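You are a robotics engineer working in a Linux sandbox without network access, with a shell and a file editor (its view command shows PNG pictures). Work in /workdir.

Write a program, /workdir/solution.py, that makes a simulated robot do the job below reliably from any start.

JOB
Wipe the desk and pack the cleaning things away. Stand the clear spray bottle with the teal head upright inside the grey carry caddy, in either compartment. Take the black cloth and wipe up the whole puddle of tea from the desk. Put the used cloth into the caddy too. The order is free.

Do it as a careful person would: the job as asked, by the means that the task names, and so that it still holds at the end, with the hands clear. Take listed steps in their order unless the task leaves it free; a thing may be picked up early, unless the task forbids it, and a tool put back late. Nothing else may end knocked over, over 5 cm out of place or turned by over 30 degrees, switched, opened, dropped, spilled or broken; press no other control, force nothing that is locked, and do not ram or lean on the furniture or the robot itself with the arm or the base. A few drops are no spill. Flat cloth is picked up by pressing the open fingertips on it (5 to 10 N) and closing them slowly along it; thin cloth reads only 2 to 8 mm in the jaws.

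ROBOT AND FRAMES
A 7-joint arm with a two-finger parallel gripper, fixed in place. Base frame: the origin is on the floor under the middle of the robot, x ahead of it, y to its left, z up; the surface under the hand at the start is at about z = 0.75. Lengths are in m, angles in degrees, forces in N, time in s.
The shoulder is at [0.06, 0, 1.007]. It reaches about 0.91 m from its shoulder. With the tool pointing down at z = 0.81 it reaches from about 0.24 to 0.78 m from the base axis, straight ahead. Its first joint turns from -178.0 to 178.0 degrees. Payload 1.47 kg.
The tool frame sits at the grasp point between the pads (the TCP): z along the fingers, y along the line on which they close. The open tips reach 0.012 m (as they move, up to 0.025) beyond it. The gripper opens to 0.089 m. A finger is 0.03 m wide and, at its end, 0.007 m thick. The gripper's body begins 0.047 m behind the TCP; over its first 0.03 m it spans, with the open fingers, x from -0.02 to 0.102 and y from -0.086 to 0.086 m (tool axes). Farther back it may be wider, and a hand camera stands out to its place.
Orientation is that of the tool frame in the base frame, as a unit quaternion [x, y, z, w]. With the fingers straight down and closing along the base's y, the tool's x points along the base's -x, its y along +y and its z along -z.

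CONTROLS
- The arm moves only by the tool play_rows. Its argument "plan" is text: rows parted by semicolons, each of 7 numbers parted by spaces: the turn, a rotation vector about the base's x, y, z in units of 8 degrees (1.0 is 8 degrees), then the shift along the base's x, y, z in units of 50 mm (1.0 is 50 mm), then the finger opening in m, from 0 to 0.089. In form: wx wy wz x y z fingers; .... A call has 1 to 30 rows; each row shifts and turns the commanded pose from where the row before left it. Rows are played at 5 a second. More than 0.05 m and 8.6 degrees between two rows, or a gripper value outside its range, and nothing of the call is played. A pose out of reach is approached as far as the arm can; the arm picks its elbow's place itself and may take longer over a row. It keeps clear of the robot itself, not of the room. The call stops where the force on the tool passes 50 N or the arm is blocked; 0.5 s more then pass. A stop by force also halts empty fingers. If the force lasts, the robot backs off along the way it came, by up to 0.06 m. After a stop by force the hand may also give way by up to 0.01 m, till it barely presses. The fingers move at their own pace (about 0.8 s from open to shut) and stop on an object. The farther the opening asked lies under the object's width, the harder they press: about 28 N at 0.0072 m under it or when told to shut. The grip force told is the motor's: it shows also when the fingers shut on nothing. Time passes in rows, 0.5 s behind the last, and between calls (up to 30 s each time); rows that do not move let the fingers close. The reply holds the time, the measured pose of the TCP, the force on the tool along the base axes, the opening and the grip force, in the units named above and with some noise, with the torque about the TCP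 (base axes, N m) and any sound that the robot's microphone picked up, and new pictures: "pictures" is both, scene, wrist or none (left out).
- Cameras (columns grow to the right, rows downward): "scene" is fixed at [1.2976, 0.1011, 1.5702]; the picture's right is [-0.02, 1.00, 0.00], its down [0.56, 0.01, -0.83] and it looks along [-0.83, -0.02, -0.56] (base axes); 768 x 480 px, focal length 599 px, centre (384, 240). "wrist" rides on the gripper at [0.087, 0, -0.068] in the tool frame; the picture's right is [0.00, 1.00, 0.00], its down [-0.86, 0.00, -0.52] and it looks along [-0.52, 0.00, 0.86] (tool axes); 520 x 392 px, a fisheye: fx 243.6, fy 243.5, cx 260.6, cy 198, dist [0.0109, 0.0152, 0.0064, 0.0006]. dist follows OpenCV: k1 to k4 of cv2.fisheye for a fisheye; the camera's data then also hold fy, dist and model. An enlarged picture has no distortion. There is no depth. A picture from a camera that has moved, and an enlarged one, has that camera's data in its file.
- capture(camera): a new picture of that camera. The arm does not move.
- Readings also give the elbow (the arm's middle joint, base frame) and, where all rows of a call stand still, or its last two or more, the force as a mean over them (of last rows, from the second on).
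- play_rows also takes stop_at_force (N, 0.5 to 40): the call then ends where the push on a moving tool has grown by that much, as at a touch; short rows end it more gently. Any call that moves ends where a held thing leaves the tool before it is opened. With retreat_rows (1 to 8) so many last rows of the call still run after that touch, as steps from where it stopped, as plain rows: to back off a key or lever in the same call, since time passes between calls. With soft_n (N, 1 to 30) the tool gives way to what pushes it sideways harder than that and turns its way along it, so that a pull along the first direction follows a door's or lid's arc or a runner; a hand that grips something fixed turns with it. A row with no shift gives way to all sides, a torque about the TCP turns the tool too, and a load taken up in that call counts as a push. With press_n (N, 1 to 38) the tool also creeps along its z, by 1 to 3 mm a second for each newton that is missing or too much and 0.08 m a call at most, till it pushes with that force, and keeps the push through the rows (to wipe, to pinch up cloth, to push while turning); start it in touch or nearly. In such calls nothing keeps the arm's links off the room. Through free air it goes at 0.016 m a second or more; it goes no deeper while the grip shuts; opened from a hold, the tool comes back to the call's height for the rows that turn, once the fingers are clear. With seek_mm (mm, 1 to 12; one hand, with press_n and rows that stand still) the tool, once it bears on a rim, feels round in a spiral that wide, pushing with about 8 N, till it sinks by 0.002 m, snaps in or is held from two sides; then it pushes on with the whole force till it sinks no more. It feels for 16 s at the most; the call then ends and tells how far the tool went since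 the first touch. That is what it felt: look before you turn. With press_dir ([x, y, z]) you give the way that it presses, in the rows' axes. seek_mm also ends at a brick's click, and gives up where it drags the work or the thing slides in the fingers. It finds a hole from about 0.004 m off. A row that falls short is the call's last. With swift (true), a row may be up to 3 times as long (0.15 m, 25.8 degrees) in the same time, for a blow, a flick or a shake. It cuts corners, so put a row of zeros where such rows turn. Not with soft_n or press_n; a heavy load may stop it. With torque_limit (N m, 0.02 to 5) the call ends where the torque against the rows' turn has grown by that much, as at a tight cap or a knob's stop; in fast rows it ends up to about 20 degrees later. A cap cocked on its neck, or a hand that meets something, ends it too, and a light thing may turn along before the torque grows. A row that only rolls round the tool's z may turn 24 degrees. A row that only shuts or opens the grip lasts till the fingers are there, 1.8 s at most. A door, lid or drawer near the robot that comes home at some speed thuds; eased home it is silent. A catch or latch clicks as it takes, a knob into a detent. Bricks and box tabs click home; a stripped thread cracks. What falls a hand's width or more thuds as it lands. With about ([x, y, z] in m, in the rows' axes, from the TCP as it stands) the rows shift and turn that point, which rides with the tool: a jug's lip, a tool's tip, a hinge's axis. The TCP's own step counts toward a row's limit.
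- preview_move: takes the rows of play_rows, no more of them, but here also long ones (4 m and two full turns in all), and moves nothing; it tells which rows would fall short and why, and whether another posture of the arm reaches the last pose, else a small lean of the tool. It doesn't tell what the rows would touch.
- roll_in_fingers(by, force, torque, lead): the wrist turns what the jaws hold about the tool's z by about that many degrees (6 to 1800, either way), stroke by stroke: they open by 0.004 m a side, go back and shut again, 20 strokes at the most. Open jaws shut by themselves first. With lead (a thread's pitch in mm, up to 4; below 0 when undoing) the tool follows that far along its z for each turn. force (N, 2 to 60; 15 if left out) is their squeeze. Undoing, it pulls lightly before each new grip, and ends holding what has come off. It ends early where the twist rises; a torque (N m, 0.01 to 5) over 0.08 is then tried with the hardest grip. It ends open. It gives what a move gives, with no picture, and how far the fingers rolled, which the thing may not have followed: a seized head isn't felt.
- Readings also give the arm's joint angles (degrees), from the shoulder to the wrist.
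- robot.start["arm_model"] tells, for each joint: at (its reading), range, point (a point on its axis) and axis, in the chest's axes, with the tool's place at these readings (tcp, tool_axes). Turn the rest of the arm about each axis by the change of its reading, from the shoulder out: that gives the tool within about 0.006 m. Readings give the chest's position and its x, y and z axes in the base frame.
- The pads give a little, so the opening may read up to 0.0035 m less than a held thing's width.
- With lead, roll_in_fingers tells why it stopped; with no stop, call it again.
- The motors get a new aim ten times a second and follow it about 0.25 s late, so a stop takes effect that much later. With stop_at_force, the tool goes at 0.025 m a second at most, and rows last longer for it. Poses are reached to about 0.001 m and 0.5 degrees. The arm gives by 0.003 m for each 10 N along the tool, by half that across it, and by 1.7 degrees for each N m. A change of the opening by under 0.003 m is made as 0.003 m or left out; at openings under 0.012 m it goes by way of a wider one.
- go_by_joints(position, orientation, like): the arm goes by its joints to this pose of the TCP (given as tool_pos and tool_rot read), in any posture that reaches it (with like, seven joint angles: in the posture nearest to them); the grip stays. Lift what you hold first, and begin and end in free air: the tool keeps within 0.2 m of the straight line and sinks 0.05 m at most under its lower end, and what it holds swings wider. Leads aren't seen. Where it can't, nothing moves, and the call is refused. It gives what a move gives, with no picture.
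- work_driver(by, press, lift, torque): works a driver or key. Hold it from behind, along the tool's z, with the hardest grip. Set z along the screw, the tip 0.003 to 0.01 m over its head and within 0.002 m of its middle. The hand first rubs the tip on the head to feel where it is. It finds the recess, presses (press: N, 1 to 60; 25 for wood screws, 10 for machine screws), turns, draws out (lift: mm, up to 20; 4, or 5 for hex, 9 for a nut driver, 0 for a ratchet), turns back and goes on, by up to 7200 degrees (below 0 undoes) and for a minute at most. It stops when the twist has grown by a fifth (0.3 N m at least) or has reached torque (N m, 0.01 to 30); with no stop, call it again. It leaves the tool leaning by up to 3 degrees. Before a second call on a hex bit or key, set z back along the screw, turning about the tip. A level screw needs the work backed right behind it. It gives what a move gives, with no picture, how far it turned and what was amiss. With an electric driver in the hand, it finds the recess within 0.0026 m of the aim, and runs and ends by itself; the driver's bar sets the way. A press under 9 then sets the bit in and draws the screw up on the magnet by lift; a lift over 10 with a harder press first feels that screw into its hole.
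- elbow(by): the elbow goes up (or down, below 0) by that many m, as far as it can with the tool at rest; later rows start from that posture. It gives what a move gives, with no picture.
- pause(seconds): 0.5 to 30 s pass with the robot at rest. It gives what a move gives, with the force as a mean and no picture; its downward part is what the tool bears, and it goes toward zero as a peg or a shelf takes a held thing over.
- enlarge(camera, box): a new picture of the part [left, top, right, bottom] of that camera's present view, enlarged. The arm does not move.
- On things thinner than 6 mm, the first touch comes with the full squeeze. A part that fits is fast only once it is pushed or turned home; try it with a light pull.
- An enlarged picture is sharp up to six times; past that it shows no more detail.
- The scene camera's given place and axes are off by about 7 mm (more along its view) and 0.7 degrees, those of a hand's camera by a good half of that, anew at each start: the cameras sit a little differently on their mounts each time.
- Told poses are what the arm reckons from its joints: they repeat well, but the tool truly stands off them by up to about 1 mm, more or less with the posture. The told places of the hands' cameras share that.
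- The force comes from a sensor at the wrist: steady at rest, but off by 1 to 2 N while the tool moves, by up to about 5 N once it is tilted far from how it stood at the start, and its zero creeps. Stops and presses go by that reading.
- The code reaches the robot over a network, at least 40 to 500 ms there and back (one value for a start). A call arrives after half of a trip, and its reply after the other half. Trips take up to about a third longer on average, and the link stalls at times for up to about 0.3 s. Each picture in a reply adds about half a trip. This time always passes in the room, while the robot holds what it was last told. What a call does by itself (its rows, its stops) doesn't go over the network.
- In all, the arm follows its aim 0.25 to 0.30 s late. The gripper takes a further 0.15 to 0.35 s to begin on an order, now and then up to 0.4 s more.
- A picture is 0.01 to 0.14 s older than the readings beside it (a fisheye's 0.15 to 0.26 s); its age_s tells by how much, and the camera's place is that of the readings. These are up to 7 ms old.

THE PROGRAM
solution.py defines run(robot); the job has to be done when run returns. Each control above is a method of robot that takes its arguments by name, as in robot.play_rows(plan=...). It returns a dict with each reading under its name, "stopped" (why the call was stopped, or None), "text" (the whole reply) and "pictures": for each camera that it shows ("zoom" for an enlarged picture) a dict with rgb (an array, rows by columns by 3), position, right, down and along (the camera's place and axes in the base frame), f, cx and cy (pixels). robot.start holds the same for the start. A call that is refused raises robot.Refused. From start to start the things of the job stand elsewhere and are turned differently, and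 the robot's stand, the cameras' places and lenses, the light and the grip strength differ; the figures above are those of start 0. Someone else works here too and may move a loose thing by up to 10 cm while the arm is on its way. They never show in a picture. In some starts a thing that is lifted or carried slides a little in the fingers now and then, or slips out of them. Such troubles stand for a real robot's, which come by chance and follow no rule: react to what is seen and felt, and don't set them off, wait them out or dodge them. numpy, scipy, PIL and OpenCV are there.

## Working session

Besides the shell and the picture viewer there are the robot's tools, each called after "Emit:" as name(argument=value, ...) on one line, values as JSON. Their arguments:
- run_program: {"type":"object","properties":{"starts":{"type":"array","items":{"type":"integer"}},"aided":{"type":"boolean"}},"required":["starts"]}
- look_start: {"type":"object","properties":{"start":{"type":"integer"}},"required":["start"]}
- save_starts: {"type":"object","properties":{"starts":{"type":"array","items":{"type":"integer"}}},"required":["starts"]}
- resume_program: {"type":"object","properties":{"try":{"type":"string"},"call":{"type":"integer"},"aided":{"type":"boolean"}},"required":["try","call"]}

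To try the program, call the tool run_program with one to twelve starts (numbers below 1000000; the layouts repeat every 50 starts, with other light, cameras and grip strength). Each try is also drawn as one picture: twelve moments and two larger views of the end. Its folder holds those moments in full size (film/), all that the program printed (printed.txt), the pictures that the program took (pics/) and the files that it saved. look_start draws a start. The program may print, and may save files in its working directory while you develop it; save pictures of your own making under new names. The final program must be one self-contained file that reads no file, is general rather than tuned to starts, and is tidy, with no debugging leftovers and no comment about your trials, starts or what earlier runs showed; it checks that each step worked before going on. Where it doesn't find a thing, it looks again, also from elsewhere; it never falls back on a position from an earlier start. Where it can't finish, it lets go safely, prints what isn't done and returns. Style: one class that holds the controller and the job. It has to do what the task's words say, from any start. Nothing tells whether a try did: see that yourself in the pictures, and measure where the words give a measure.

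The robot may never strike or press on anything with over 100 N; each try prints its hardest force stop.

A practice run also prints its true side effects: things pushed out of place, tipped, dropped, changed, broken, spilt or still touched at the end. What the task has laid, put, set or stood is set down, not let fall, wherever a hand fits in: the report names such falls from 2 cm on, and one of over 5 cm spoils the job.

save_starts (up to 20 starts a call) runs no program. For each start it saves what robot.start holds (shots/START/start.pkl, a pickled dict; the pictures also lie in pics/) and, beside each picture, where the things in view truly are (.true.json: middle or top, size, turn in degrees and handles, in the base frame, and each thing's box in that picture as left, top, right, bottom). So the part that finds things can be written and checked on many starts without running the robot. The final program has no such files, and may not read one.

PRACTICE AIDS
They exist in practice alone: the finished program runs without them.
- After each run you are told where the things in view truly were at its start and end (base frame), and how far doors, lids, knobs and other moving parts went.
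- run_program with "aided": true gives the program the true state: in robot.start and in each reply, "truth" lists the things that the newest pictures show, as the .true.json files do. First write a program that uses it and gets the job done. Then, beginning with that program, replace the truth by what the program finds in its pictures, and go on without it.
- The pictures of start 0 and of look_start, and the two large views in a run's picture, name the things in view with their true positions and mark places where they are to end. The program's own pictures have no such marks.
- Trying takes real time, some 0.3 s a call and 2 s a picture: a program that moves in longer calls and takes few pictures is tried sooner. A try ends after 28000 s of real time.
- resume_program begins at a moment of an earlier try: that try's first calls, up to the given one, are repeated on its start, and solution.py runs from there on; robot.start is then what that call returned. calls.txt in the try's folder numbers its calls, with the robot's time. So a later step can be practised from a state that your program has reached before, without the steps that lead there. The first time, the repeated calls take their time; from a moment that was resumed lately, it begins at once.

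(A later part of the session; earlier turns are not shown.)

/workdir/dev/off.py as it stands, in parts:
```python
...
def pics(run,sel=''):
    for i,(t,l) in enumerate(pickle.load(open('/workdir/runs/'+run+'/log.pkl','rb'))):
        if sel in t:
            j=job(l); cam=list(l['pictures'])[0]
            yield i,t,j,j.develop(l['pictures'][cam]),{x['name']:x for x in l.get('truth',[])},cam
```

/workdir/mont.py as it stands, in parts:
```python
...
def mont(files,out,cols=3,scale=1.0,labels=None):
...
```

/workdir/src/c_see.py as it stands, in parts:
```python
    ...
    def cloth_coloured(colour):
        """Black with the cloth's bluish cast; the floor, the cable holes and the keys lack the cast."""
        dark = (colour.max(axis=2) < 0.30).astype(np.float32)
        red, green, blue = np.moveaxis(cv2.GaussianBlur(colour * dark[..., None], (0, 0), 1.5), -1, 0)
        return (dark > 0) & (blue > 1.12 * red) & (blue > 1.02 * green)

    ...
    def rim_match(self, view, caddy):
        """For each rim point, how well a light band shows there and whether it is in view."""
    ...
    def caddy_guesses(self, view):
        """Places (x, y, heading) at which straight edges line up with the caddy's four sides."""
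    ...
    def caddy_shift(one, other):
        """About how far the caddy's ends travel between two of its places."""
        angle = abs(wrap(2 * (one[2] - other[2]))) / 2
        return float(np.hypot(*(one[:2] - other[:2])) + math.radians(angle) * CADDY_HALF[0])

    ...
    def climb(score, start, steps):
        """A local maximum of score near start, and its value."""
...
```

```bash
cd /workdir && cat src/d_job.py && cat dev/wrap.py dev/tr.sh dev/stat.py dev/logv.py dev/off.py
```

```text
    # ------------------------------------------------------------------ looking

    def look(self, camera="wrist"):
        return self.develop(self.robot.capture(camera=camera)["pictures"][camera])

    def search(self, see, name, near=None):
        """What see finds in a picture: from over its last known place, else from elsewhere."""
        poses = list(SURVEY_POSES) if near is None else [self.viewpoint(near, 1.30), *SURVEY_POSES]
        for pose in poses:
            self.travel(at_height(pose, max(pose[2], 1.24)) if self.load else pose)
            found = see(self.look())
            if found is not None:
                return found
        found = see(self.look("scene"))
        if found is None:
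            raise RuntimeError(f"the {name} was not found")
        return found

    def track_caddy(self, view, widely=True):
        """Updates the caddy's place from a picture and tells how far it shifted; None if it isn't seen."""
        guesses = [] if self.caddy is None else [self.caddy]
        caddy = self.see_caddy(view, guesses + (self.caddy_guesses(view) if widely else []))
        if caddy is None:
            return None
        before = caddy if self.caddy is None else self.caddy
        caddy[2] = before[2] + wrap(2 * (caddy[2] - before[2])) / 2
        self.caddy = caddy
        return self.caddy_shift(caddy, before)

    def find_caddy(self):
        near = None if self.caddy is None else self.in_caddy(0.0, 0.0, RIM_Z)
        self.search(self.track_caddy, "caddy", near)

    def survey(self):
        first = self.develop(self.robot.start["pictures"]["wrist"])
        self.move(pose_at(SURVEY_POSES[0][:3], 0.0), step=0.04)
        self.move(SURVEY_POSES[0])
        view = self.look()
        if self.track_caddy(view) is None and self.track_caddy(first) is None:
            self.find_caddy()
        self.bottle = self.see_standing_bottle([view])
        self.tea = self.see_tea(view)
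        if self.tea is None:
            self.tea = self.search(self.see_tea, "puddle")
        return self.see_cloth(view)

    # ------------------------------------------------------------------ the cloth

    def clear_pose(self, point, headings, opening, reach=0.0):
        """A pose at the point with the fingers near upright, in reach and well clear of things."""
        def cost(pose):
            room = self.room(pose, opening) - reach
            slack = min(self.slack(pose), self.slack(shifted(pose, 0.1 * UP)))
            return (100.0 * max(0.015 - slack, 0.0) + 20.0 * max(0.04 - room, 0.0) + 0.01 * np.hypot(*pose[4:])
                    + 0.001 * abs(pose[3] - heading_of(point - SHOULDER)))

        return min((pose_at(point, self.facing(point, heading), pitch)
                    for heading in headings for pitch in (0.0, 10.0, 20.0, 30.0)), key=cost)

    def holds_cloth(self):
        return 0.0015 < self.now["opening"] < 0.03

    def pick_cloth(self, seen):
        """Pinches the cloth up by its middle."""
        self.set_grip(OPEN)
        cloth = self.search(self.see_cloth, "cloth", None if seen is None else seen["middle"])
        for _ in range(4):
            pinch = self.clear_pose(cloth["middle"] + 0.02 * UP, (cloth["heading"], cloth["heading"] + 180), OPEN)
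            self.travel(at_height(pinch, DESK_Z + 0.17))
            again = self.see_cloth(self.look())
            if again is not None and self.covered(again["points"], cloth["points"]) > 0.93:
                break
            cloth = self.search(self.see_cloth, "cloth", cloth["middle"])
        self.move(at_height(pinch, DESK_Z + 0.05))
        if not self.feel(at_height(pinch, DESK_Z + 0.003), 4.0):
            raise RuntimeError("the fingers did not reach the cloth")
        self.play(self.rest(4), press_n=7.0)
        self.set_grip(SHUT, rows=20, press_n=7.0)
        self.load = CLOTH_LOAD
        self.move(at_height(pinch, DESK_Z + CLOTH_HANG + 0.07), step=0.02)
        if not self.holds_cloth():
            raise RuntimeError("the pinch missed the cloth")

    @staticmethod
    def covered(points, by):
        """The share of the points that lie on or right beside the other points."""
        return float((spatial.cKDTree(by[:, :2]).query(points[::10, :2])[0] < 0.012).mean())

    def wipe(self, tea):
        """Presses the cloth onto the tea and works over all of it in rows."""
        middle = tea.mean(axis=0)
        extent = np.linalg.norm(tea - middle, axis=1).max()
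        pose = self.clear_pose(middle + 0.03 * UP, range(-90, 91, 15), SHUT, reach=extent)
        self.travel(at_height(pose, DESK_Z + CLOTH_HANG + 0.07))
        self.track_caddy(self.look())
        pose = self.clear_pose(middle + 0.03 * UP, range(-90, 91, 15), SHUT, reach=extent)
        self.move(at_height(pose, self.pose[2]), at_height(pose, DESK_Z + 0.07), step=0.02)
        if not self.feel(at_height(pose, DESK_Z + 0.015), 4.0):
            raise RuntimeError("the cloth did not reach the desk")
        pose = at_height(pose, self.pose[2])
        spiral = [shifted(pose, min(extent, 0.02 * angle / 360) * along(angle))
                  for angle in np.arange(30.0, 360.0 * (extent / 0.02 + 1.0), 30.0)]
        spiral = [spot for spot in spiral if self.room(spot, SHUT) > 0.008]
        stopped = self.play(self.rows_through([*spiral, pose], 0.015), press_n=6.0)
        self.move(at_height(pose, DESK_Z + CLOTH_HANG + 0.07), step=0.02)
        if stopped:
            raise RuntimeError(f"the wiping ended early: {stopped}")

    def tea_left(self):
        """The tea that still shows round the puddle's place, seen from beside it."""
        middle = self.tea.mean(axis=0)
        area = ((middle[0] - 0.13, middle[0] + 0.13), (middle[1] - 0.13, middle[1] + 0.13))
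        outward = heading_of(middle - SHOULDER)
        for aside in (-0.20, -0.28, 0.20):
            spot = middle + aside * along(outward + 90) + (CLOTH_HANG + 0.09) * UP
            self.travel(pose_at(spot, outward, 10.0))
            colour, seen, places = self.from_above(self.look(), DESK_Z, 0.002, area)
            near = np.linalg.norm(places - middle, axis=2) < 0.06
            left = ndimage.binary_opening(self.tea_coloured(colour, least=0.07) & seen)
            if left.sum() >= 6:
                return places[left]
            if (seen & (colour.min(axis=2) > 0.45))[near].mean() > 0.97:
                return None
        raise RuntimeError("the puddle's place can't be seen")

    def cloth_spot(self, side):
        """The cost and the pose for setting the cloth down in one compartment."""
        options = []
        for flip, x, pitch, lean in itertools.product((0, 180), (0.0, -0.05, 0.05), (0.0, 15.0, 30.0),
                                                      (10.0, 0.0, -12.0, -25.0, -38.0)):
            point = self.in_caddy(x, side * 0.066, DESK_Z + 0.09)
            pose = pose_at(point, self.facing(point, self.caddy[2] + flip), pitch, lean * side * (1 if flip else -1))
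            slack = min(self.slack(pose), self.slack(at_height(pose, RIM_Z + CLOTH_HANG + 0.02)))
            if slack < -0.05:
                continue
            while self.room(pose, 0.03) < 0.012 and pose[2] < 1.1:
                pose[2] += 0.01
            cost = (100.0 * max(0.012 - slack, 0.0) + 5.0 * (pose[2] - point[2]) + 0.003 * pitch + abs(x)
                    + 0.003 * abs(lean - 10.0) + 0.0005 * abs(pose[3] - heading_of(point - SHOULDER)))
            options.append((cost, pose))
        return min(options, key=lambda option: option[0], default=(math.inf, None))

    def pack_cloth(self):
        """Lowers the hanging cloth along the divider into one compartment and lets go there."""
        self.find_caddy()
        side = min((-1, 1), key=lambda s: self.cloth_spot(s)[0] + self.bottle_spot(-s, 45.0)[0])
        for _ in range(3):
            pose = self.cloth_spot(side)[1]
            inward = -side * along(self.caddy[2] + 90)
            top = at_height(pose, RIM_Z + CLOTH_HANG + 0.02)
            self.travel(top)
            shift = self.track_caddy(self.look())
            if shift is None:
                self.find_caddy()
            elif shift < 0.02:
                break
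        pose = self.cloth_spot(side)[1]
        leaning = shifted(at_height(pose, top[2]), 0.025 * inward)
        self.move(leaning, at_height(leaning, HANDLE_Z + 0.06), at_height(pose, HANDLE_Z + 0.03), step=0.015)
        self.feel(pose, 6.0)
        self.look()
        self.set_grip(0.03)
        self.load = ()
        self.cloth_side = side
        self.move(at_height(self.pose, HANDLE_Z + 0.09), step=0.02)
        self.set_grip(OPEN)
        self.travel(self.viewpoint(self.in_caddy(0.0, side * 0.06, RIM_Z), 1.25))
        self.track_caddy(self.look())

    # ------------------------------------------------------------------ the bottle

    def head_grasp(self, bottle):
        """A pose with the head between the pads. Where a square hold is out of reach it is
        askew, and the closing jaws turn the bottle on its foot."""
        options = []
        for flip, pitch, skew in itertools.product((0, 180), (45.0, 55.0, 65.0), np.arange(-44.0, 45.0, 4.0)):
            point = bottle["foot"] + HEAD_GRIP_Z * UP + (0.022 * along(bottle["heading"]) if flip else 0.0)
            pose = pose_at(point, self.facing(point, bottle["heading"] + flip + skew), pitch)
            if min(self.slack(pose), self.slack(shifted(pose, 0.025 * UP))) > 0.012:
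                options.append((abs(skew) + 1.5 * pitch + 0.2 * flip, pose))
        for _, pose in sorted(options, key=lambda option: option[0]):
            if self.room(pose, OPEN, mind_bottle=False) > 0.01:
                return pose
        raise RuntimeError("the bottle is out of reach")

    def pick_bottle(self):
        self.set_grip(OPEN)
        self.travel(SURVEY_POSES[0] if self.bottle is None else self.viewpoint(self.bottle["foot"] + 0.2 * UP, 1.22, 0.2))
        view = self.look()
        self.track_caddy(view)
        self.bottle = self.see_standing_bottle([view])
        for _ in range(4):
            if self.bottle is None or self.bottle["fit"] < 0.7:
                self.bottle = self.search(lambda picture: self.see_standing_bottle([picture]), "bottle")
            grasp = self.head_grasp(self.bottle)
            self.travel(shifted(grasp, -0.10 * axes_of(grasp)[:, 2]))
            before, self.bottle = self.bottle, self.see_standing_bottle([self.look()])
            if (self.bottle is not None and np.linalg.norm(self.bottle["foot"] - before["foot"]) < 0.02
                    and abs(wrap(self.bottle["heading"] - before["heading"])) < 15.0):
                break
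        else:
            raise RuntimeError("the bottle's place stays uncertain")
        grasp = self.head_grasp(self.bottle)
        self.move(shifted(grasp, -0.09 * axes_of(grasp)[:, 2]), step=0.02)
        self.move(grasp, step=0.012)
        self.look()
        self.set_grip(SHUT, rows=12)
        if not self.holds_bottle():
            raise RuntimeError("the jaws missed the bottle's head")
        self.bottle, self.load = None, BOTTLE_LOAD
        self.move(shifted(grasp, 0.025 * UP), step=0.01)
        self.look()

    def holds_bottle(self):
        return abs(self.now["opening"] - HEAD_WIDTH) < 0.008

    def bottle_spot(self, side, pitch):
        """The cost and the hand's pose for standing the bottle in one compartment."""
        options = []
        for flip, x, skew in itertools.product((0, 180), (0.0, -0.04, 0.04, -0.075, 0.075), (0, -12, 12, -24, 24)):
            point = self.in_caddy(x, side * 0.056, DESK_Z + 0.004 + HEAD_GRIP_Z)
            pose = pose_at(point, self.facing(point, self.caddy[2] + flip + skew), pitch)
            slack = min(self.slack(pose), self.slack(shifted(pose, 0.15 * UP)))
            options.append((100.0 * max(0.012 - slack, 0.0) + 3.0 * max(0.07 - slack, 0.0) + abs(x)
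                            + 0.01 * abs(skew), pose))
        return min(options, key=lambda option: option[0])

    def pack_bottle(self):
        side, pitch = -self.cloth_side, self.pose[4]
        for _ in range(3):
            pose = self.bottle_spot(side, pitch)[1]
            top = shifted(pose, 0.15 * UP)
            self.travel(top)
            shift = self.track_caddy(self.look())
            if shift is None or shift < 0.02:
                break
        pose = self.bottle_spot(side, pitch)[1]
        self.move(shifted(pose, 0.14 * UP), step=0.02)
        self.feel(shifted(pose, -0.015 * UP), 3.0)
        self.look()
        self.set_grip(0.07, rows=4)
        self.load = ()
        self.move(shifted(self.pose, 0.08 * UP - 0.03 * axes_of(pose)[:, 2]), step=0.02)
        self.bottle = self.see_standing_bottle([self.look()])

    # ------------------------------------------------------------------ the job

    def run(self):
        self.pick_cloth(self.survey())
        tea = self.tea
        for _ in range(4):
            self.wipe(tea)
            tea = self.tea_left()
            if tea is None:
                break
        self.pack_cloth()
        self.pick_bottle()
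        self.pack_bottle()
        self.travel(SURVEY_POSES[0])
        self.look()


def run(robot):
    DeskJob(robot).run()


# ---- development wrapper
def run(robot):
    import pickle, sys, traceback
    log=[]; txt=open('trace.txt','w'); seen={}
    def note(*a): print(*a,file=txt,flush=True)
    class Proxy:
        start=robot.start; Refused=robot.Refused
        def __getattr__(s,name):
            def call(**k):
                st=[f.name for f in traceback.extract_stack()[:-1] if f.filename.endswith('solution.py') and f.name not in('play','run','call','<lambda>','inner')]
                r=getattr(robot,name)(**k); tag='/'.join(st)
                if r.get('pictures'):
                    log.append((tag,dict(r,**{x:job.now[x] for x in('tool_pos','tool_rot','opening','t')})))
                    for t in r.get('truth',[]):
                        if t['name'] in('spray bottle','cleaning caddy','cloth'):
                            v=(t['centre'],t.get('yaw'),t.get('tilt'),t.get('top_z'))
                            if seen.get(t['name'])!=v: note('    TRUTH',t['name'],*v); seen[t['name']]=v
                    note('  pic',len(log)-1,tag)
                elif 'tool_pos' in r:
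                    old=job.now; job.now=r; p=job.pose; job.now=old
                    note('%.1f'%r['t'],tag,{x:y for x,y in k.items() if x!='plan'} or '','%.3f %.3f %.3f %.0f %.0f %.0f'%tuple(p),'F',r['ft_force'],'o',r['opening'],r['grasp_force'],'q',[round(q) for q in r['joint angles']],'elz %.2f'%r['elbow'][2],(r['stopped'] or '')[:110],r.get('sound') or '')
                return r
            return call
    job=DeskJob(Proxy())
    def spy(name,fmt):
        f=getattr(job,name)
        def inner(*a,**k):
            r=f(*a,**k); note('   ',name,None if r is None else fmt(r)); return r
        setattr(job,name,inner)
    spy('track_caddy',lambda r:'%.3f %s'%(r,np.round(job.caddy,3).tolist()))
    spy('see_standing_bottle',lambda r:'%s %.0f fit %.2f'%(np.round(r['foot'],3).tolist(),r['heading'],r['fit']))
    spy('see_cloth',lambda r:'%s %.0f area %.3f hid %.2f'%(np.round(r['middle'],3).tolist(),r['heading'],len(r['points'])*9e-6,r['hidden']))
    spy('tea_left',lambda r:'%s %d'%(np.round(r.mean(0),3).tolist(),len(r)))
    job.note=note
    try: job.run()
    except Exception as e:
        note(traceback.format_exc()); print('EXC',repr(e)[:200])
    try: Proxy().capture(camera='scene')
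    finally: pickle.dump(log,open('log.pkl','wb'))
#!/bin/bash
# compact trace of a run
cut -c1-230 /workdir/runs/$1/trace.txt | sed 's/ q \[.*elz [0-9.]*//; s/stopped in row/ROW/; s/the force on the tool changed by as much.*/touch/'
import sys,re,glob,numpy as np
for r in sorted(glob.glob('/workdir/runs/%s*/trace.txt'%sys.argv[1]),key=lambda s:int(re.findall(r'start(\d+)',s)[0])):
    L=open(r).read().splitlines(); Q=[];E=[];rel='';ce=[];C=None
    for i,l in enumerate(L):
        m=re.search(r' q (\[.*\]) elz ([\d.]+)',l)
        if m: Q.append(eval(m[1])); E.append(float(m[2]))
        if 'pack_cloth/feel' in l: rel=l.split('}')[1].split('F')[0]+('TOUCH' if 'stopped' in l else '')
        m=re.search(r'TRUTH cleaning caddy (\[.*\]) (\S+)',l)
        if m: C=np.r_[eval(m[1])[:2],float(m[2])]
        m=re.search(r'track_caddy \S+ (\[.*\])',l)
        if m and C is not None:
            c=np.array(eval(m[1])); a=np.radians(C[2]); ce.append(round((c-C)[:2]@[-np.sin(a),np.cos(a)]*1e3))
        elif 'track_caddy None' in l: ce.append(None)
    Q=np.abs(Q); print(r.split('/')[-2],'maxq',Q.max(0)[[0,2,4,6]],'elz',min(E),rel,'lat err',ce)
import sys; sys.path.insert(0,'/workdir/dev')
from util import *
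# usage: logv.py height cols run[:i,j,k] ...
H=int(sys.argv[1]); cols=int(sys.argv[2]); ims=[];lb=[]
for a in sys.argv[3:]:
    r,_,sel=a.partition(':'); L=pickle.load(open('/workdir/runs/'+r+'/log.pkl','rb'))
    idx=range(len(L)) if not sel else ([int(x) for x in sel.split(',')] if sel[0] in '-0123456789' else [i for i,(t,l) in enumerate(L) if sel in t])
    for i in idx:
        t,l=L[i]
        for k,c in l['pictures'].items():
            im=bgr(c); s=min(H/im.shape[0],H*1.33/im.shape[1]); ims.append(cv2.resize(im,None,fx=s,fy=s,interpolation=cv2.INTER_AREA)); lb.append('%s:%d %s'%(r.split('start')[1],i,t.split('/')[0]))
mont(ims,'/workdir/v/a.png',cols,1,lb)
import sys,time; sys.path.insert(0,'/workdir/dev')
from util import *
import importlib.util, types
spec=importlib.util.spec_from_file_location('final','/workdir/final.py'); F=importlib.util.module_from_spec(spec); spec.loader.exec_module(F)
START=pickle.load(open('/workdir/shots/0/start.pkl','rb'))
def job(now=None):
    j=F.DeskJob(types.SimpleNamespace(start=START)); j.heading=0.0
    if now is not None: j.now=now
    return j
def pics(run,sel=''):
    for i,(t,l) in enumerate(pickle.load(open('/workdir/runs/'+run+'/log.pkl','rb'))):
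        if sel in t:
            j=job(l); cam=list(l['pictures'])[0]
            yield i,t,j,j.develop(l['pictures'][cam]),{x['name']:x for x in l.get('truth',[])},cam
```

View /workdir/start0/pics/000_scene.png

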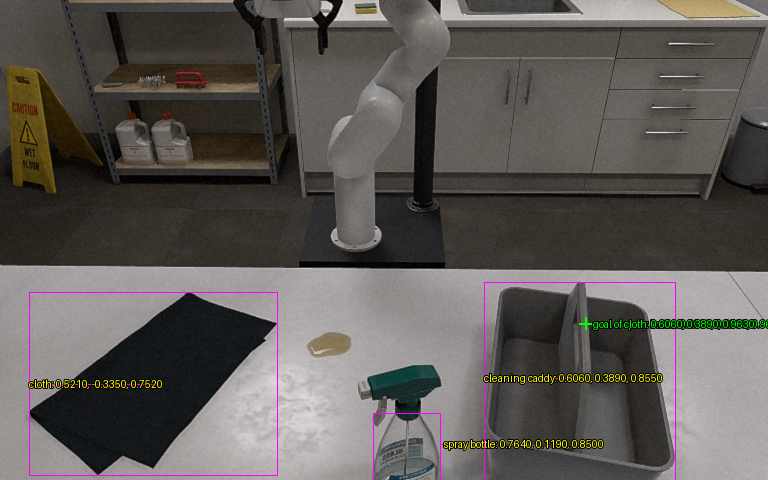

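```bash
cd /workdir && ls runs | tr '\n' ' '; ls runs/009_start1; dev/tr.sh 009_start1 | cut -c1-170 | head -120; nproc
```

```text
002_start4 003_start0 004_start0 005_start14 005_start17 005_start6 006_start14 006_start17 006_start6 007_start8 008_start8 009_start0 009_start1 009_start10 009_start11 009_start12 009_start2 009_start3 009_start4 009_start5 009_start6 009_start7 009_start9 calls.txt
film
film.png
log.pkl
pics
printed.txt
solution.py
trace.txt
5.4 survey/move  0.421 -0.001 1.251 360 -0 0 F [-0.2, 0.1, 0.0] o 0.0887 0.0  
7.2 survey/move  0.420 0.000 1.251 -0 32 -0 F [-0.3, 0.0, -0.4] o 0.0887 0.1  
    TRUTH spray bottle [0.814, 0.069, 0.85] -71.0 0 None
    TRUTH cleaning caddy [0.484, 0.316, 0.855] -116.0 0 None
    TRUTH cloth [0.571, -0.386, 0.752] None None 0.762
  pic 0 survey/look
    track_caddy 0.000 [0.485, 0.327, 63.917]
    see_standing_bottle [0.819, 0.072, 0.75] -63 fit 0.92
    see_cloth [0.577, -0.377, 0.75] 153 area 0.091 hid 0.00
9.4 pick_cloth/set_grip  0.420 0.000 1.250 -0 32 -0 F [-0.3, -0.1, -0.4] o 0.0887 0.2  
12.5 pick_cloth/search/travel/move  0.531 -0.343 1.206 -36 20 0 F [0.0, 0.4, -0.2] o 0.0887 0.0  
  pic 1 pick_cloth/search/look
    see_cloth [0.58, -0.38, 0.75] 153 area 0.093 hid 0.00
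15.1 pick_cloth/travel/move  0.580 -0.381 0.919 -27 -0 0 F [-0.1, -0.2, 0.1] o 0.0887 0.0  
  pic 2 pick_cloth/look
    see_cloth [0.565, -0.371, 0.75] 153 area 0.088 hid 0.34
16.9 pick_cloth/move  0.580 -0.380 0.800 -27 -0 -0 F [0.0, 0.1, 0.0] o 0.0887 0.2  
19.3 pick_cloth/feel {'stop_at_force': 4.0} 0.580 -0.380 0.766 -27 0 -0 F [0.1, 0.1, 1.3] o 0.0887 0.1 ROW 3: touch
20.7 pick_cloth {'press_n': 7.0} 0.581 -0.381 0.765 -27 0 -0 F [-0.8, 0.8, 6.3] o 0.0893 0.1  
34.7 pick_cloth/set_grip {'press_n': 7.0} 0.581 -0.381 0.778 -27 1 -0 F [0.9, -0.2, 7.0] o 0.0081 13.3  
38.3 pick_cloth/move  0.578 -0.378 1.035 -27 -1 0 F [0.1, -0.1, -0.4] o 0.0081 12.9  
39.2 pick_cloth/move  0.580 -0.380 1.040 -28 0 -0 F [0.1, -0.3, -0.5] o 0.0081 13.2  
42.4 wipe/travel/move  0.502 -0.073 1.040 -15 -0 -0 F [0.0, 0.2, -0.3] o 0.0081 12.4  
    TRUTH cloth [0.5, -0.081, 0.946] None None 1.045
  pic 3 wipe/look
    track_caddy 0.002 [0.484, 0.327, 63.547]
46.3 wipe/move  0.501 -0.073 0.820 -15 -0 0 F [0.2, -0.1, 0.2] o 0.0081 12.4  
48.6 wipe/feel {'stop_at_force': 4.0} 0.502 -0.074 0.786 -15 -0 -0 F [-0.2, -0.6, 3.1] o 0.0081 12.9 ROW 3: touch
55.2 wipe {'press_n': 6.0} 0.538 -0.084 0.783 -15 0 -0 F [-0.8, -1.7, 5.3] o 0.0081 13.0  
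61.4 wipe {'press_n': 6.0} 0.503 -0.073 0.783 -15 0 0 F [1.8, -0.2, 5.9] o 0.0081 12.8  
64.8 wipe/move  0.500 -0.072 1.037 -15 -0 -0 F [0.0, 0.0, -0.5] o 0.0081 13.2  
67.1 tea_left/travel/move  0.468 -0.271 1.060 -9 10 0 F [-0.2, -0.1, -0.8] o 0.0081 12.8  
    TRUTH cloth [0.473, -0.272, 0.965] None None 1.067
  pic 4 tea_left/look
    tea_left None
69.1 pack_cloth/find_caddy/search/travel/move  0.402 -0.226 1.150 -9 10 0 F [0.0, -0.1, -0.6] o 0.0081 13.5  
73.5 pack_cloth/find_caddy/search/travel/move  0.438 0.291 1.240 38 20 -0 F [-0.2, -0.5, -0.6] o 0.0077 12.1  
    TRUTH cloth [0.45, 0.288, 1.148] None None 1.251
  pic 5 pack_cloth/find_caddy/search/look
    track_caddy 0.007 [0.485, 0.321, 63.94]
76.3 pack_cloth/travel/move  0.425 0.350 1.099 64 0 -10 F [0.0, -0.2, -0.4] o 0.0065 9.2  
    TRUTH cloth [0.436, 0.334, 1.01] None None 1.105
  pic 6 pack_cloth/look
    track_caddy 0.011 [0.481, 0.311, 63.863]
80.0 pack_cloth/move  0.422 0.340 0.991 64 -0 -10 F [0.1, 0.0, -0.4] o 0.0053 6.3  
86.2 pack_cloth/feel {'stop_at_force': 6.0} 0.421 0.340 0.850 64 -0 -10 F [0.0, -0.1, 0.2] o 0.0053 5.6  
    TRUTH cloth [0.415, 0.331, 0.788] None None 0.855
  pic 7 pack_cloth/look
88.0 pack_cloth/set_grip  0.421 0.340 0.850 64 0 -10 F [0.0, -0.1, 0.0] o 0.0304 0.1  
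91.0 pack_cloth/move  0.421 0.340 1.050 64 0 -10 F [0.0, 0.0, -0.3] o 0.0304 0.1  
93.0 pack_cloth/set_grip  0.421 0.340 1.050 64 0 -10 F [0.0, 0.1, -0.4] o 0.0883 0.2  
94.6 pack_cloth/travel/move  0.384 0.298 1.157 43 20 -0 F [0.0, -0.4, -0.3] o 0.0883 0.1  
    TRUTH cloth [0.417, 0.331, 0.788] None None 0.856
  pic 8 pack_cloth/look
    track_caddy 0.008 [0.484, 0.319, 63.858]
96.7 pick_bottle/set_grip  0.384 0.298 1.157 43 20 -0 F [-0.1, -0.4, -0.2] o 0.0883 0.0  
99.4 pick_bottle/travel/move  0.629 0.055 1.110 6 56 0 F [-0.6, 0.1, -1.0] o 0.0883 0.1  
  pic 9 pick_bottle/look
    track_caddy 0.358 [0.463, 0.398, 151.599]
    see_standing_bottle [0.817, 0.072, 0.75] -69 fit 0.93
102.7 pick_bottle/travel/move  0.774 0.127 1.059 -53 45 -0 F [0.0, 0.7, -0.3] o 0.0883 0.0  
  pic 10 pick_bottle/look
    see_standing_bottle [0.818, 0.067, 0.75] -69 fit 0.86
103.9 pick_bottle/move  0.780 0.119 1.051 -53 45 -0 F [0.1, 0.7, -0.5] o 0.0883 0.0  
106.5 pick_bottle/move  0.818 0.067 0.988 -54 45 0 F [-0.2, 0.7, -0.6] o 0.0883 0.1  
  pic 11 pick_bottle/look
112.2 pick_bottle/set_grip  0.818 0.067 0.989 -54 45 0 F [-0.3, 0.5, 1.9] o 0.0248 26.6  
113.5 pick_bottle/move  0.817 0.068 1.012 -54 45 0 F [0.1, 0.8, -3.0] o 0.0248 27.0  
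    TRUTH spray bottle [0.817, 0.068, 0.873] -54.0 0 None
  pic 12 pick_bottle/look
116.3 pack_bottle/travel/move  0.737 0.061 1.240 -12 45 -0 F [-0.3, -0.1, -2.5] o 0.0248 26.5  
120.3 pack_bottle/travel/move  0.490 0.448 1.240 24 45 0 F [-0.5, -0.3, -2.9] o 0.0248 27.2  
122.5 pack_bottle/travel/move  0.489 0.448 1.143 -29 45 -0 F [-1.1, 0.9, -2.5] o 0.0248 26.5  
    TRUTH spray bottle [0.487, 0.448, 1.003] -29.0 1 None
  pic 13 pack_bottle/look
    track_caddy 0.361 [0.486, 0.314, 64.751]
125.4 pack_bottle/travel/move  0.365 0.318 1.240 9 45 -0 F [-0.5, -0.2, -2.9] o 0.0248 26.8  
127.8 pack_bottle/travel/move  0.536 0.290 1.240 65 45 -0 F [-0.6, -0.6, -2.5] o 0.0248 26.7  
129.4 pack_bottle/travel/move  0.538 0.289 1.142 65 45 0 F [-0.5, -0.9, -2.4] o 0.0248 27.0  
    TRUTH spray bottle [0.538, 0.287, 1.002] 65.0 0 None
  pic 14 pack_bottle/look
    track_caddy 0.015 [0.48, 0.32, 63.038]
131.0 pack_bottle/move  0.529 0.296 1.133 63 45 -0 F [-0.5, -0.8, -2.4] o 0.0248 26.7  
137.5 pack_bottle/feel {'stop_at_force': 3.0} 0.529 0.294 0.995 63 45 0 F [-0.2, -0.4, -2.7] o 0.0248 26.9 ROW 8: touch
    TRUTH spray bottle [0.529, 0.291, 0.854] 63.0 1 None
  pic 15 pack_bottle/look
140.6 pack_bottle/set_grip  0.530 0.294 0.995 63 45 0 F [-0.4, -0.7, -0.3] o 0.0701 0.0  
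142.6 pack_bottle/move  0.519 0.276 1.096 63 45 0 F [-0.6, -0.8, -0.2] o 0.0701 0.2  
    TRUTH spray bottle [0.529, 0.29, 0.854] 63.0 0 None
  pic 16 pack_bottle/look
    see_standing_bottle [0.527, 0.292, 0.75] 64 fit 0.97
145.5 travel/move  0.419 -0.001 1.250 0 32 0 F [-0.2, 0.0, -0.4] o 0.0701 0.0  
  pic 17 look
  pic 18 
2
```

```bash
cd /workdir && for s in 3 11 4 5; do grep -E "pick_cloth(/feel|/set_grip| \{)" runs/009_start$s/trace.txt | cut -c1-330; done; python3 - <<'E'
import json
print(json.dumps(json.load(open('shots/0/pics/000_scene.true.json')))[:1500])
E
cat runs/009_start1/printed.txt | head -20
```

```text
10.4 pick_cloth/set_grip  0.420 0.000 1.250 0 32 0 F [0.0, 0.0, 0.1] o 0.0887 0.1 q [6, -41, -3, 117, -4, 72, 3] elz 1.26  
21.6 pick_cloth/feel {'stop_at_force': 4.0} 0.524 -0.383 0.765 -27 0 -0 F [0.1, 0.0, 0.9] o 0.0887 0.2 q [-21, 42, -23, 94, 20, 47, -25] elz 1.19 stopped in row 3: the force on the tool changed by as much as was asked; the commanded pose now lies on the ro 
23.3 pick_cloth {'press_n': 7.0} 0.524 -0.384 0.765 -27 0 -0 F [-0.8, 1.0, 7.2] o 0.0893 0.2 q [-21, 42, -22, 94, 20, 47, -25] elz 1.19  
26.7 pick_cloth/set_grip {'press_n': 7.0} 0.525 -0.385 0.774 -27 0 -0 F [-0.2, 0.0, 0.2] o 0.0621 0.5 q [-21, 42, -23, 94, 20, 48, -25] elz 1.19 stopped in row 7: the held thing left the tool; the commanded pose is now the measured one 
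11.0 pick_cloth/set_grip  0.420 -0.001 1.251 0 32 -0 F [0.3, 0.1, -0.2] o 0.0889 0.1 q [-23, -42, 11, 116, 14, 73, -12] elz 1.26  
22.4 pick_cloth/feel {'stop_at_force': 4.0} 0.527 -0.381 0.764 -27 0 -0 F [-0.3, 0.1, 1.2] o 0.0889 0.2 q [-40, 40, 1, 95, -1, 45, -12] elz 1.20 stopped in row 3: the force on the tool changed by as much as was asked; the commanded pose now lies on the ro 
24.1 pick_cloth {'press_n': 7.0} 0.527 -0.381 0.764 -27 0 -0 F [-0.7, 0.6, 6.1] o 0.0889 0.4 q [-40, 40, 1, 95, -1, 44, -12] elz 1.20  
26.2 pick_cloth/set_grip {'press_n': 7.0} 0.529 -0.382 0.768 -27 1 -0 F [0.1, 0.2, 0.9] o 0.0775 0.3 q [-40, 40, 1, 95, -1, 45, -12] elz 1.20 stopped in row 3: the held thing left the tool; the commanded pose is now the measured one 
10.3 pick_cloth/set_grip  0.420 0.001 1.249 -0 32 0 F [-0.1, -1.2, -0.6] o 0.0888 0.0 q [23, -42, -12, 117, -14, 73, 12] elz 1.26  
20.7 pick_cloth/feel {'stop_at_force': 4.0} 0.530 -0.336 0.765 -27 -0 -0 F [-0.2, -0.4, 1.1] o 0.0888 0.1 q [-5, 42, -35, 101, 31, 47, -28] elz 1.20 stopped in row 3: the force on the tool changed by as much as was asked; the commanded pose now lies on the ro 
22.2 pick_cloth {'press_n': 7.0} 0.530 -0.336 0.764 -27 0 -0 F [-1.1, 1.0, 8.0] o 0.0892 0.6 q [-5, 42, -35, 101, 32, 47, -29] elz 1.20  
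36.4 pick_cloth/set_grip {'press_n': 7.0} 0.530 -0.337 0.777 -27 0 -0 F [-0.3, 0.0, 7.6] o 0.0072 8.9 q [-5, 41, -35, 100, 31, 48, -28] elz 1.20  
9.9 pick_cloth/set_grip  0.420 0.001 1.250 -0 32 -0 F [-0.2, -0.2, 0.2] o 0.0888 0.0 q [13, -41, -7, 117, -9, 72, 8] elz 1.26  
20.0 pick_cloth/feel {'stop_at_force': 4.0} 0.527 -0.393 0.765 -27 0 -0 F [-0.3, -0.2, 1.1] o 0.0888 0.1 q [-18, 45, -28, 92, 26, 50, -28] elz 1.18 stopped in row 3: the force on the tool changed by as much as was asked; the commanded pose now lies on the ro 
21.5 pick_cloth {'press_n': 7.0} 0.527 -0.393 0.764 -27 0 -0 F [-1.3, 0.9, 7.5] o 0.0891 0.3 q [-18, 45, -28, 92, 26, 49, -28] elz 1.18  
27.7 pick_cloth/set_grip {'press_n': 7.0} 0.528 -0.394 0.777 -27 0 -0 F [-0.1, 0.3, 6.9] o 0.0084 17.1 q [-17, 44, -28, 91, 25, 50, -28] elz 1.18  
{"time_s": 0.0, "things": [{"name": "spray bottle", "centre": [0.764, 0.119, 0.85], "size": [0.101, 0.06, 0.2], "yaw": -71.0, "tilt": 0, "foot_top_z": [0.75, 0.95], "box": [373, 413, 440, 480]}, {"name": "cleaning caddy", "centre": [0.606, 0.389, 0.855], "size": [0.36, 0.26, 0.21], "yaw": -12.0, "tilt": 0, "foot_top_z": [0.75, 0.96], "handles": [[0.606, 0.389, 0.948]], "box": [484, 282, 675, 480]}, {"name": "cloth", "centre": [0.521, -0.335, 0.752], "corners": [[0.731, -0.278, 0.751], [0.391, -0.14, 0.751], [0.303, -0.347, 0.76], [0.631, -0.527, 0.752]], "top_z": 0.762, "own_corners": [[0.391, -0.14, 0.751], [0.44, -0.154, 0.751], [0.745, -0.36, 0.751], [0.731, -0.278, 0.751]], "lies_open": 0.54, "box": [29, 292, 277, 475]}]}
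```

```bash
cd /workdir && cat > dev/cadstat.py <<'E'
import sys,glob; sys.path.insert(0,'/workdir/dev')
from off import *
rows=[]
for r in sorted(glob.glob('/workdir/runs/%s*'%sys.argv[1])):
    r=r.split('/')[-1]; C=None
    L=list(pics(r))
    for i,t,j,v,tr,cam in L:
        if 'cleaning caddy' in tr: c=tr['cleaning caddy']; C=np.r_[c['centre'][:2],c['yaw']]
        if cam!='wrist' or C is None: continue
        def st(c):
            m,s=j.rim_match(v,c); e=np.abs(j.rim[1][:,0])>0.7
            return '%3.0f/%3.0f seen %3d mean %.2f'%(m[e].sum(),m[~e].sum(),s.sum(),m[s].mean() if s.any() else 0), m.sum()
        loc=j.climb(lambda p:j.rim_match(v,p)[0].sum(),C,(0.005,0.005,2.0))[0]
        fits=[j.climb(lambda p:j.rim_match(v,p)[0].sum(),g,(0.005,0.005,2.0)) for g in j.caddy_guesses(v)]
        bad=[f for f in fits if j.caddy_shift(f[0],C)>0.035]
        b=max(bad,key=lambda f:f[1])[0] if bad else None
        rows.append((r,i,t,j.caddy_shift(loc,C),st(loc)[0],None if b is None else (round(j.caddy_shift(b,C),3),st(b)[0])))
pickle.dump(rows,open('/workdir/v/cad.pkl','wb'))
E
time python3 dev/cadstat.py 009; python3 - <<'E'
import pickle,re,collections,numpy as np
rows=pickle.load(open('/workdir/v/cad.pkl','rb'))
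G=collections.defaultdict(list)
for r,i,t,e,s,b in rows: G[t].append((e,[float(x) for x in re.findall(r'-?[\d.]+',s)],b and [b[0]]+[float(x) for x in re.findall(r'-?[\d.]+',b[1])]))
for t,g in G.items():
    e=np.array([x[0] for x in g]); s=np.array([x[1] for x in g]); b=np.array([x[2] for x in g if x[2]])
    print(t,len(g),'err',e.max().round(3),'true sum',np.percentile(s[:,0]+s[:,1],[0,50]),'mean',np.percentile(s[:,3],[0,50]).round(2),'| false sum max',(b[:,1]+b[:,2]).max(),'min(end)',b[:,1].max(),'mean',b[b[:,1]+b[:,2]>20][:,4].max() if (b[:,1]+b[:,2]>20).any() else None)
E
```

```text
survey/look 12 err 0.015 true sum [70.  79.5] mean [0.83 0.87] | false sum max 51.0 min(end) 27.0 mean 0.93
pick_cloth/search/look 12 err 0.032 true sum [ 0.  23.5] mean [0.   0.76] | false sum max 45.0 min(end) 22.0 mean 0.97
pick_cloth/look 12 err 0.035 true sum [0.  0.5] mean [0.   0.18] | false sum max 24.0 min(end) 21.0 mean 0.79
wipe/look 9 err 0.015 true sum [25. 50.] mean [0.59 0.75] | false sum max 54.0 min(end) 23.0 mean 0.71
tea_left/look 11 err 0.015 true sum [0. 9.] mean [0.   0.73] | false sum max 52.0 min(end) 22.0 mean 0.81
pack_cloth/find_caddy/search/look 13 err 0.03 true sum [15. 68.] mean [0.73 0.87] | false sum max 64.0 min(end) 33.0 mean 0.89
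pack_cloth/look 30 err 0.029 true sum [ 2.  58.5] mean [0.09 0.85] | false sum max 52.0 min(end) 36.0 mean 0.74
pick_bottle/look 40 err 0.024 true sum [0. 0.] mean [0. 0.] | false sum max 55.0 min(end) 28.0 mean 0.96
pack_bottle/look 19 err 0.017 true sum [45. 55.] mean [0.81 0.89] | false sum max 47.0 min(end) 23.0 mean 0.86
look 6 err 0.015 true sum [84. 90.] mean [0.82 0.86] | false sum max 62.0 min(end) 34.0 mean 0.7
pick_bottle/search/look 2 err 0.006 true sum [71.  71.5] mean [0.87 0.87] | false sum max 45.0 min(end) 22.0 mean 0.62
real	1m28.213s
user	1m28.191s
sys	0m0.188s
```

```bash
cd /workdir && grep -h "pick_cloth/set_grip {" runs/00[789]*/trace.txt | sed 's/.*F \[/[/; s/ q .*//' | tr '\n' ';'; echo; grep -n "" runs/009_start1/calls.txt | sed -n 10,16p | cut -c1-400; cat > dev/clothin.py <<'E'
import sys,glob; sys.path.insert(0,'/workdir/dev')
from off import *
ims=[];lb=[]
for r in sys.argv[1:]:
    L=list(pics(r)); 
    a=[x for x in L if x[1]=='pack_cloth/look'][-1:]+[x for x in L if x[1]=='look']
    for i,t,j,v,tr,cam in a:
        m=j.cloth_coloured(v['colour'])&(v['free']>0)
        im=np.ascontiguousarray(v['rgb'][...,::-1]); im=np.clip(im*1.4,0,255).astype(np.uint8)
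        cs,_=cv2.findContours(cv2.morphologyEx(m.astype(np.uint8),cv2.MORPH_OPEN,np.ones((3,3))),cv2.RETR_LIST,cv2.CHAIN_APPROX_NONE); cv2.drawContours(im,cs,-1,(0,0,255),1)
        ims.append(cv2.resize(im,None,fx=.75,fy=.75)); lb.append(r[4:]+':%d'%i)
mont(ims,'/workdir/v/a.png',4,1,lb)
E
python3 dev/clothin.py 009_start0 009_start1 009_start4 009_start5 009_start6 009_start7 009_start9 009_start12
```

```text
[0.8, -0.3, 7.0] o 0.0043 28.2;[0.0, 1.2, 6.5] o 0.0079 14.5;[0.9, -0.2, 7.0] o 0.0081 13.3;[0.6, 0.4, 6.9] o 0.0049 5.2;[0.1, 0.2, 0.9] o 0.0775 0.3;[-0.3, 0.3, 6.2] o 0.0047 7.6;[0.7, 0.2, 6.7] o 0.0051 4.9;[-0.2, 0.0, 0.2] o 0.0621 0.5;[-0.3, 0.0, 7.6] o 0.0072 8.9;[-0.1, 0.3, 6.9] o 0.0084 17.1;[-0.5, -0.1, 6.8] o 0.0072 10.2;[0.5, -0.3, 5.7] o 0.0076 11.3;[0.3, 0.1, 7.0] o 0.0076 12.9;
10:10 19.3 s play_rows
11:11 20.7 s play_rows
12:12 34.7 s play_rows
13:13 38.3 s play_rows
14:14 39.2 s play_rows
15:15 42.4 s play_rows
16:16 42.5 s capture
```

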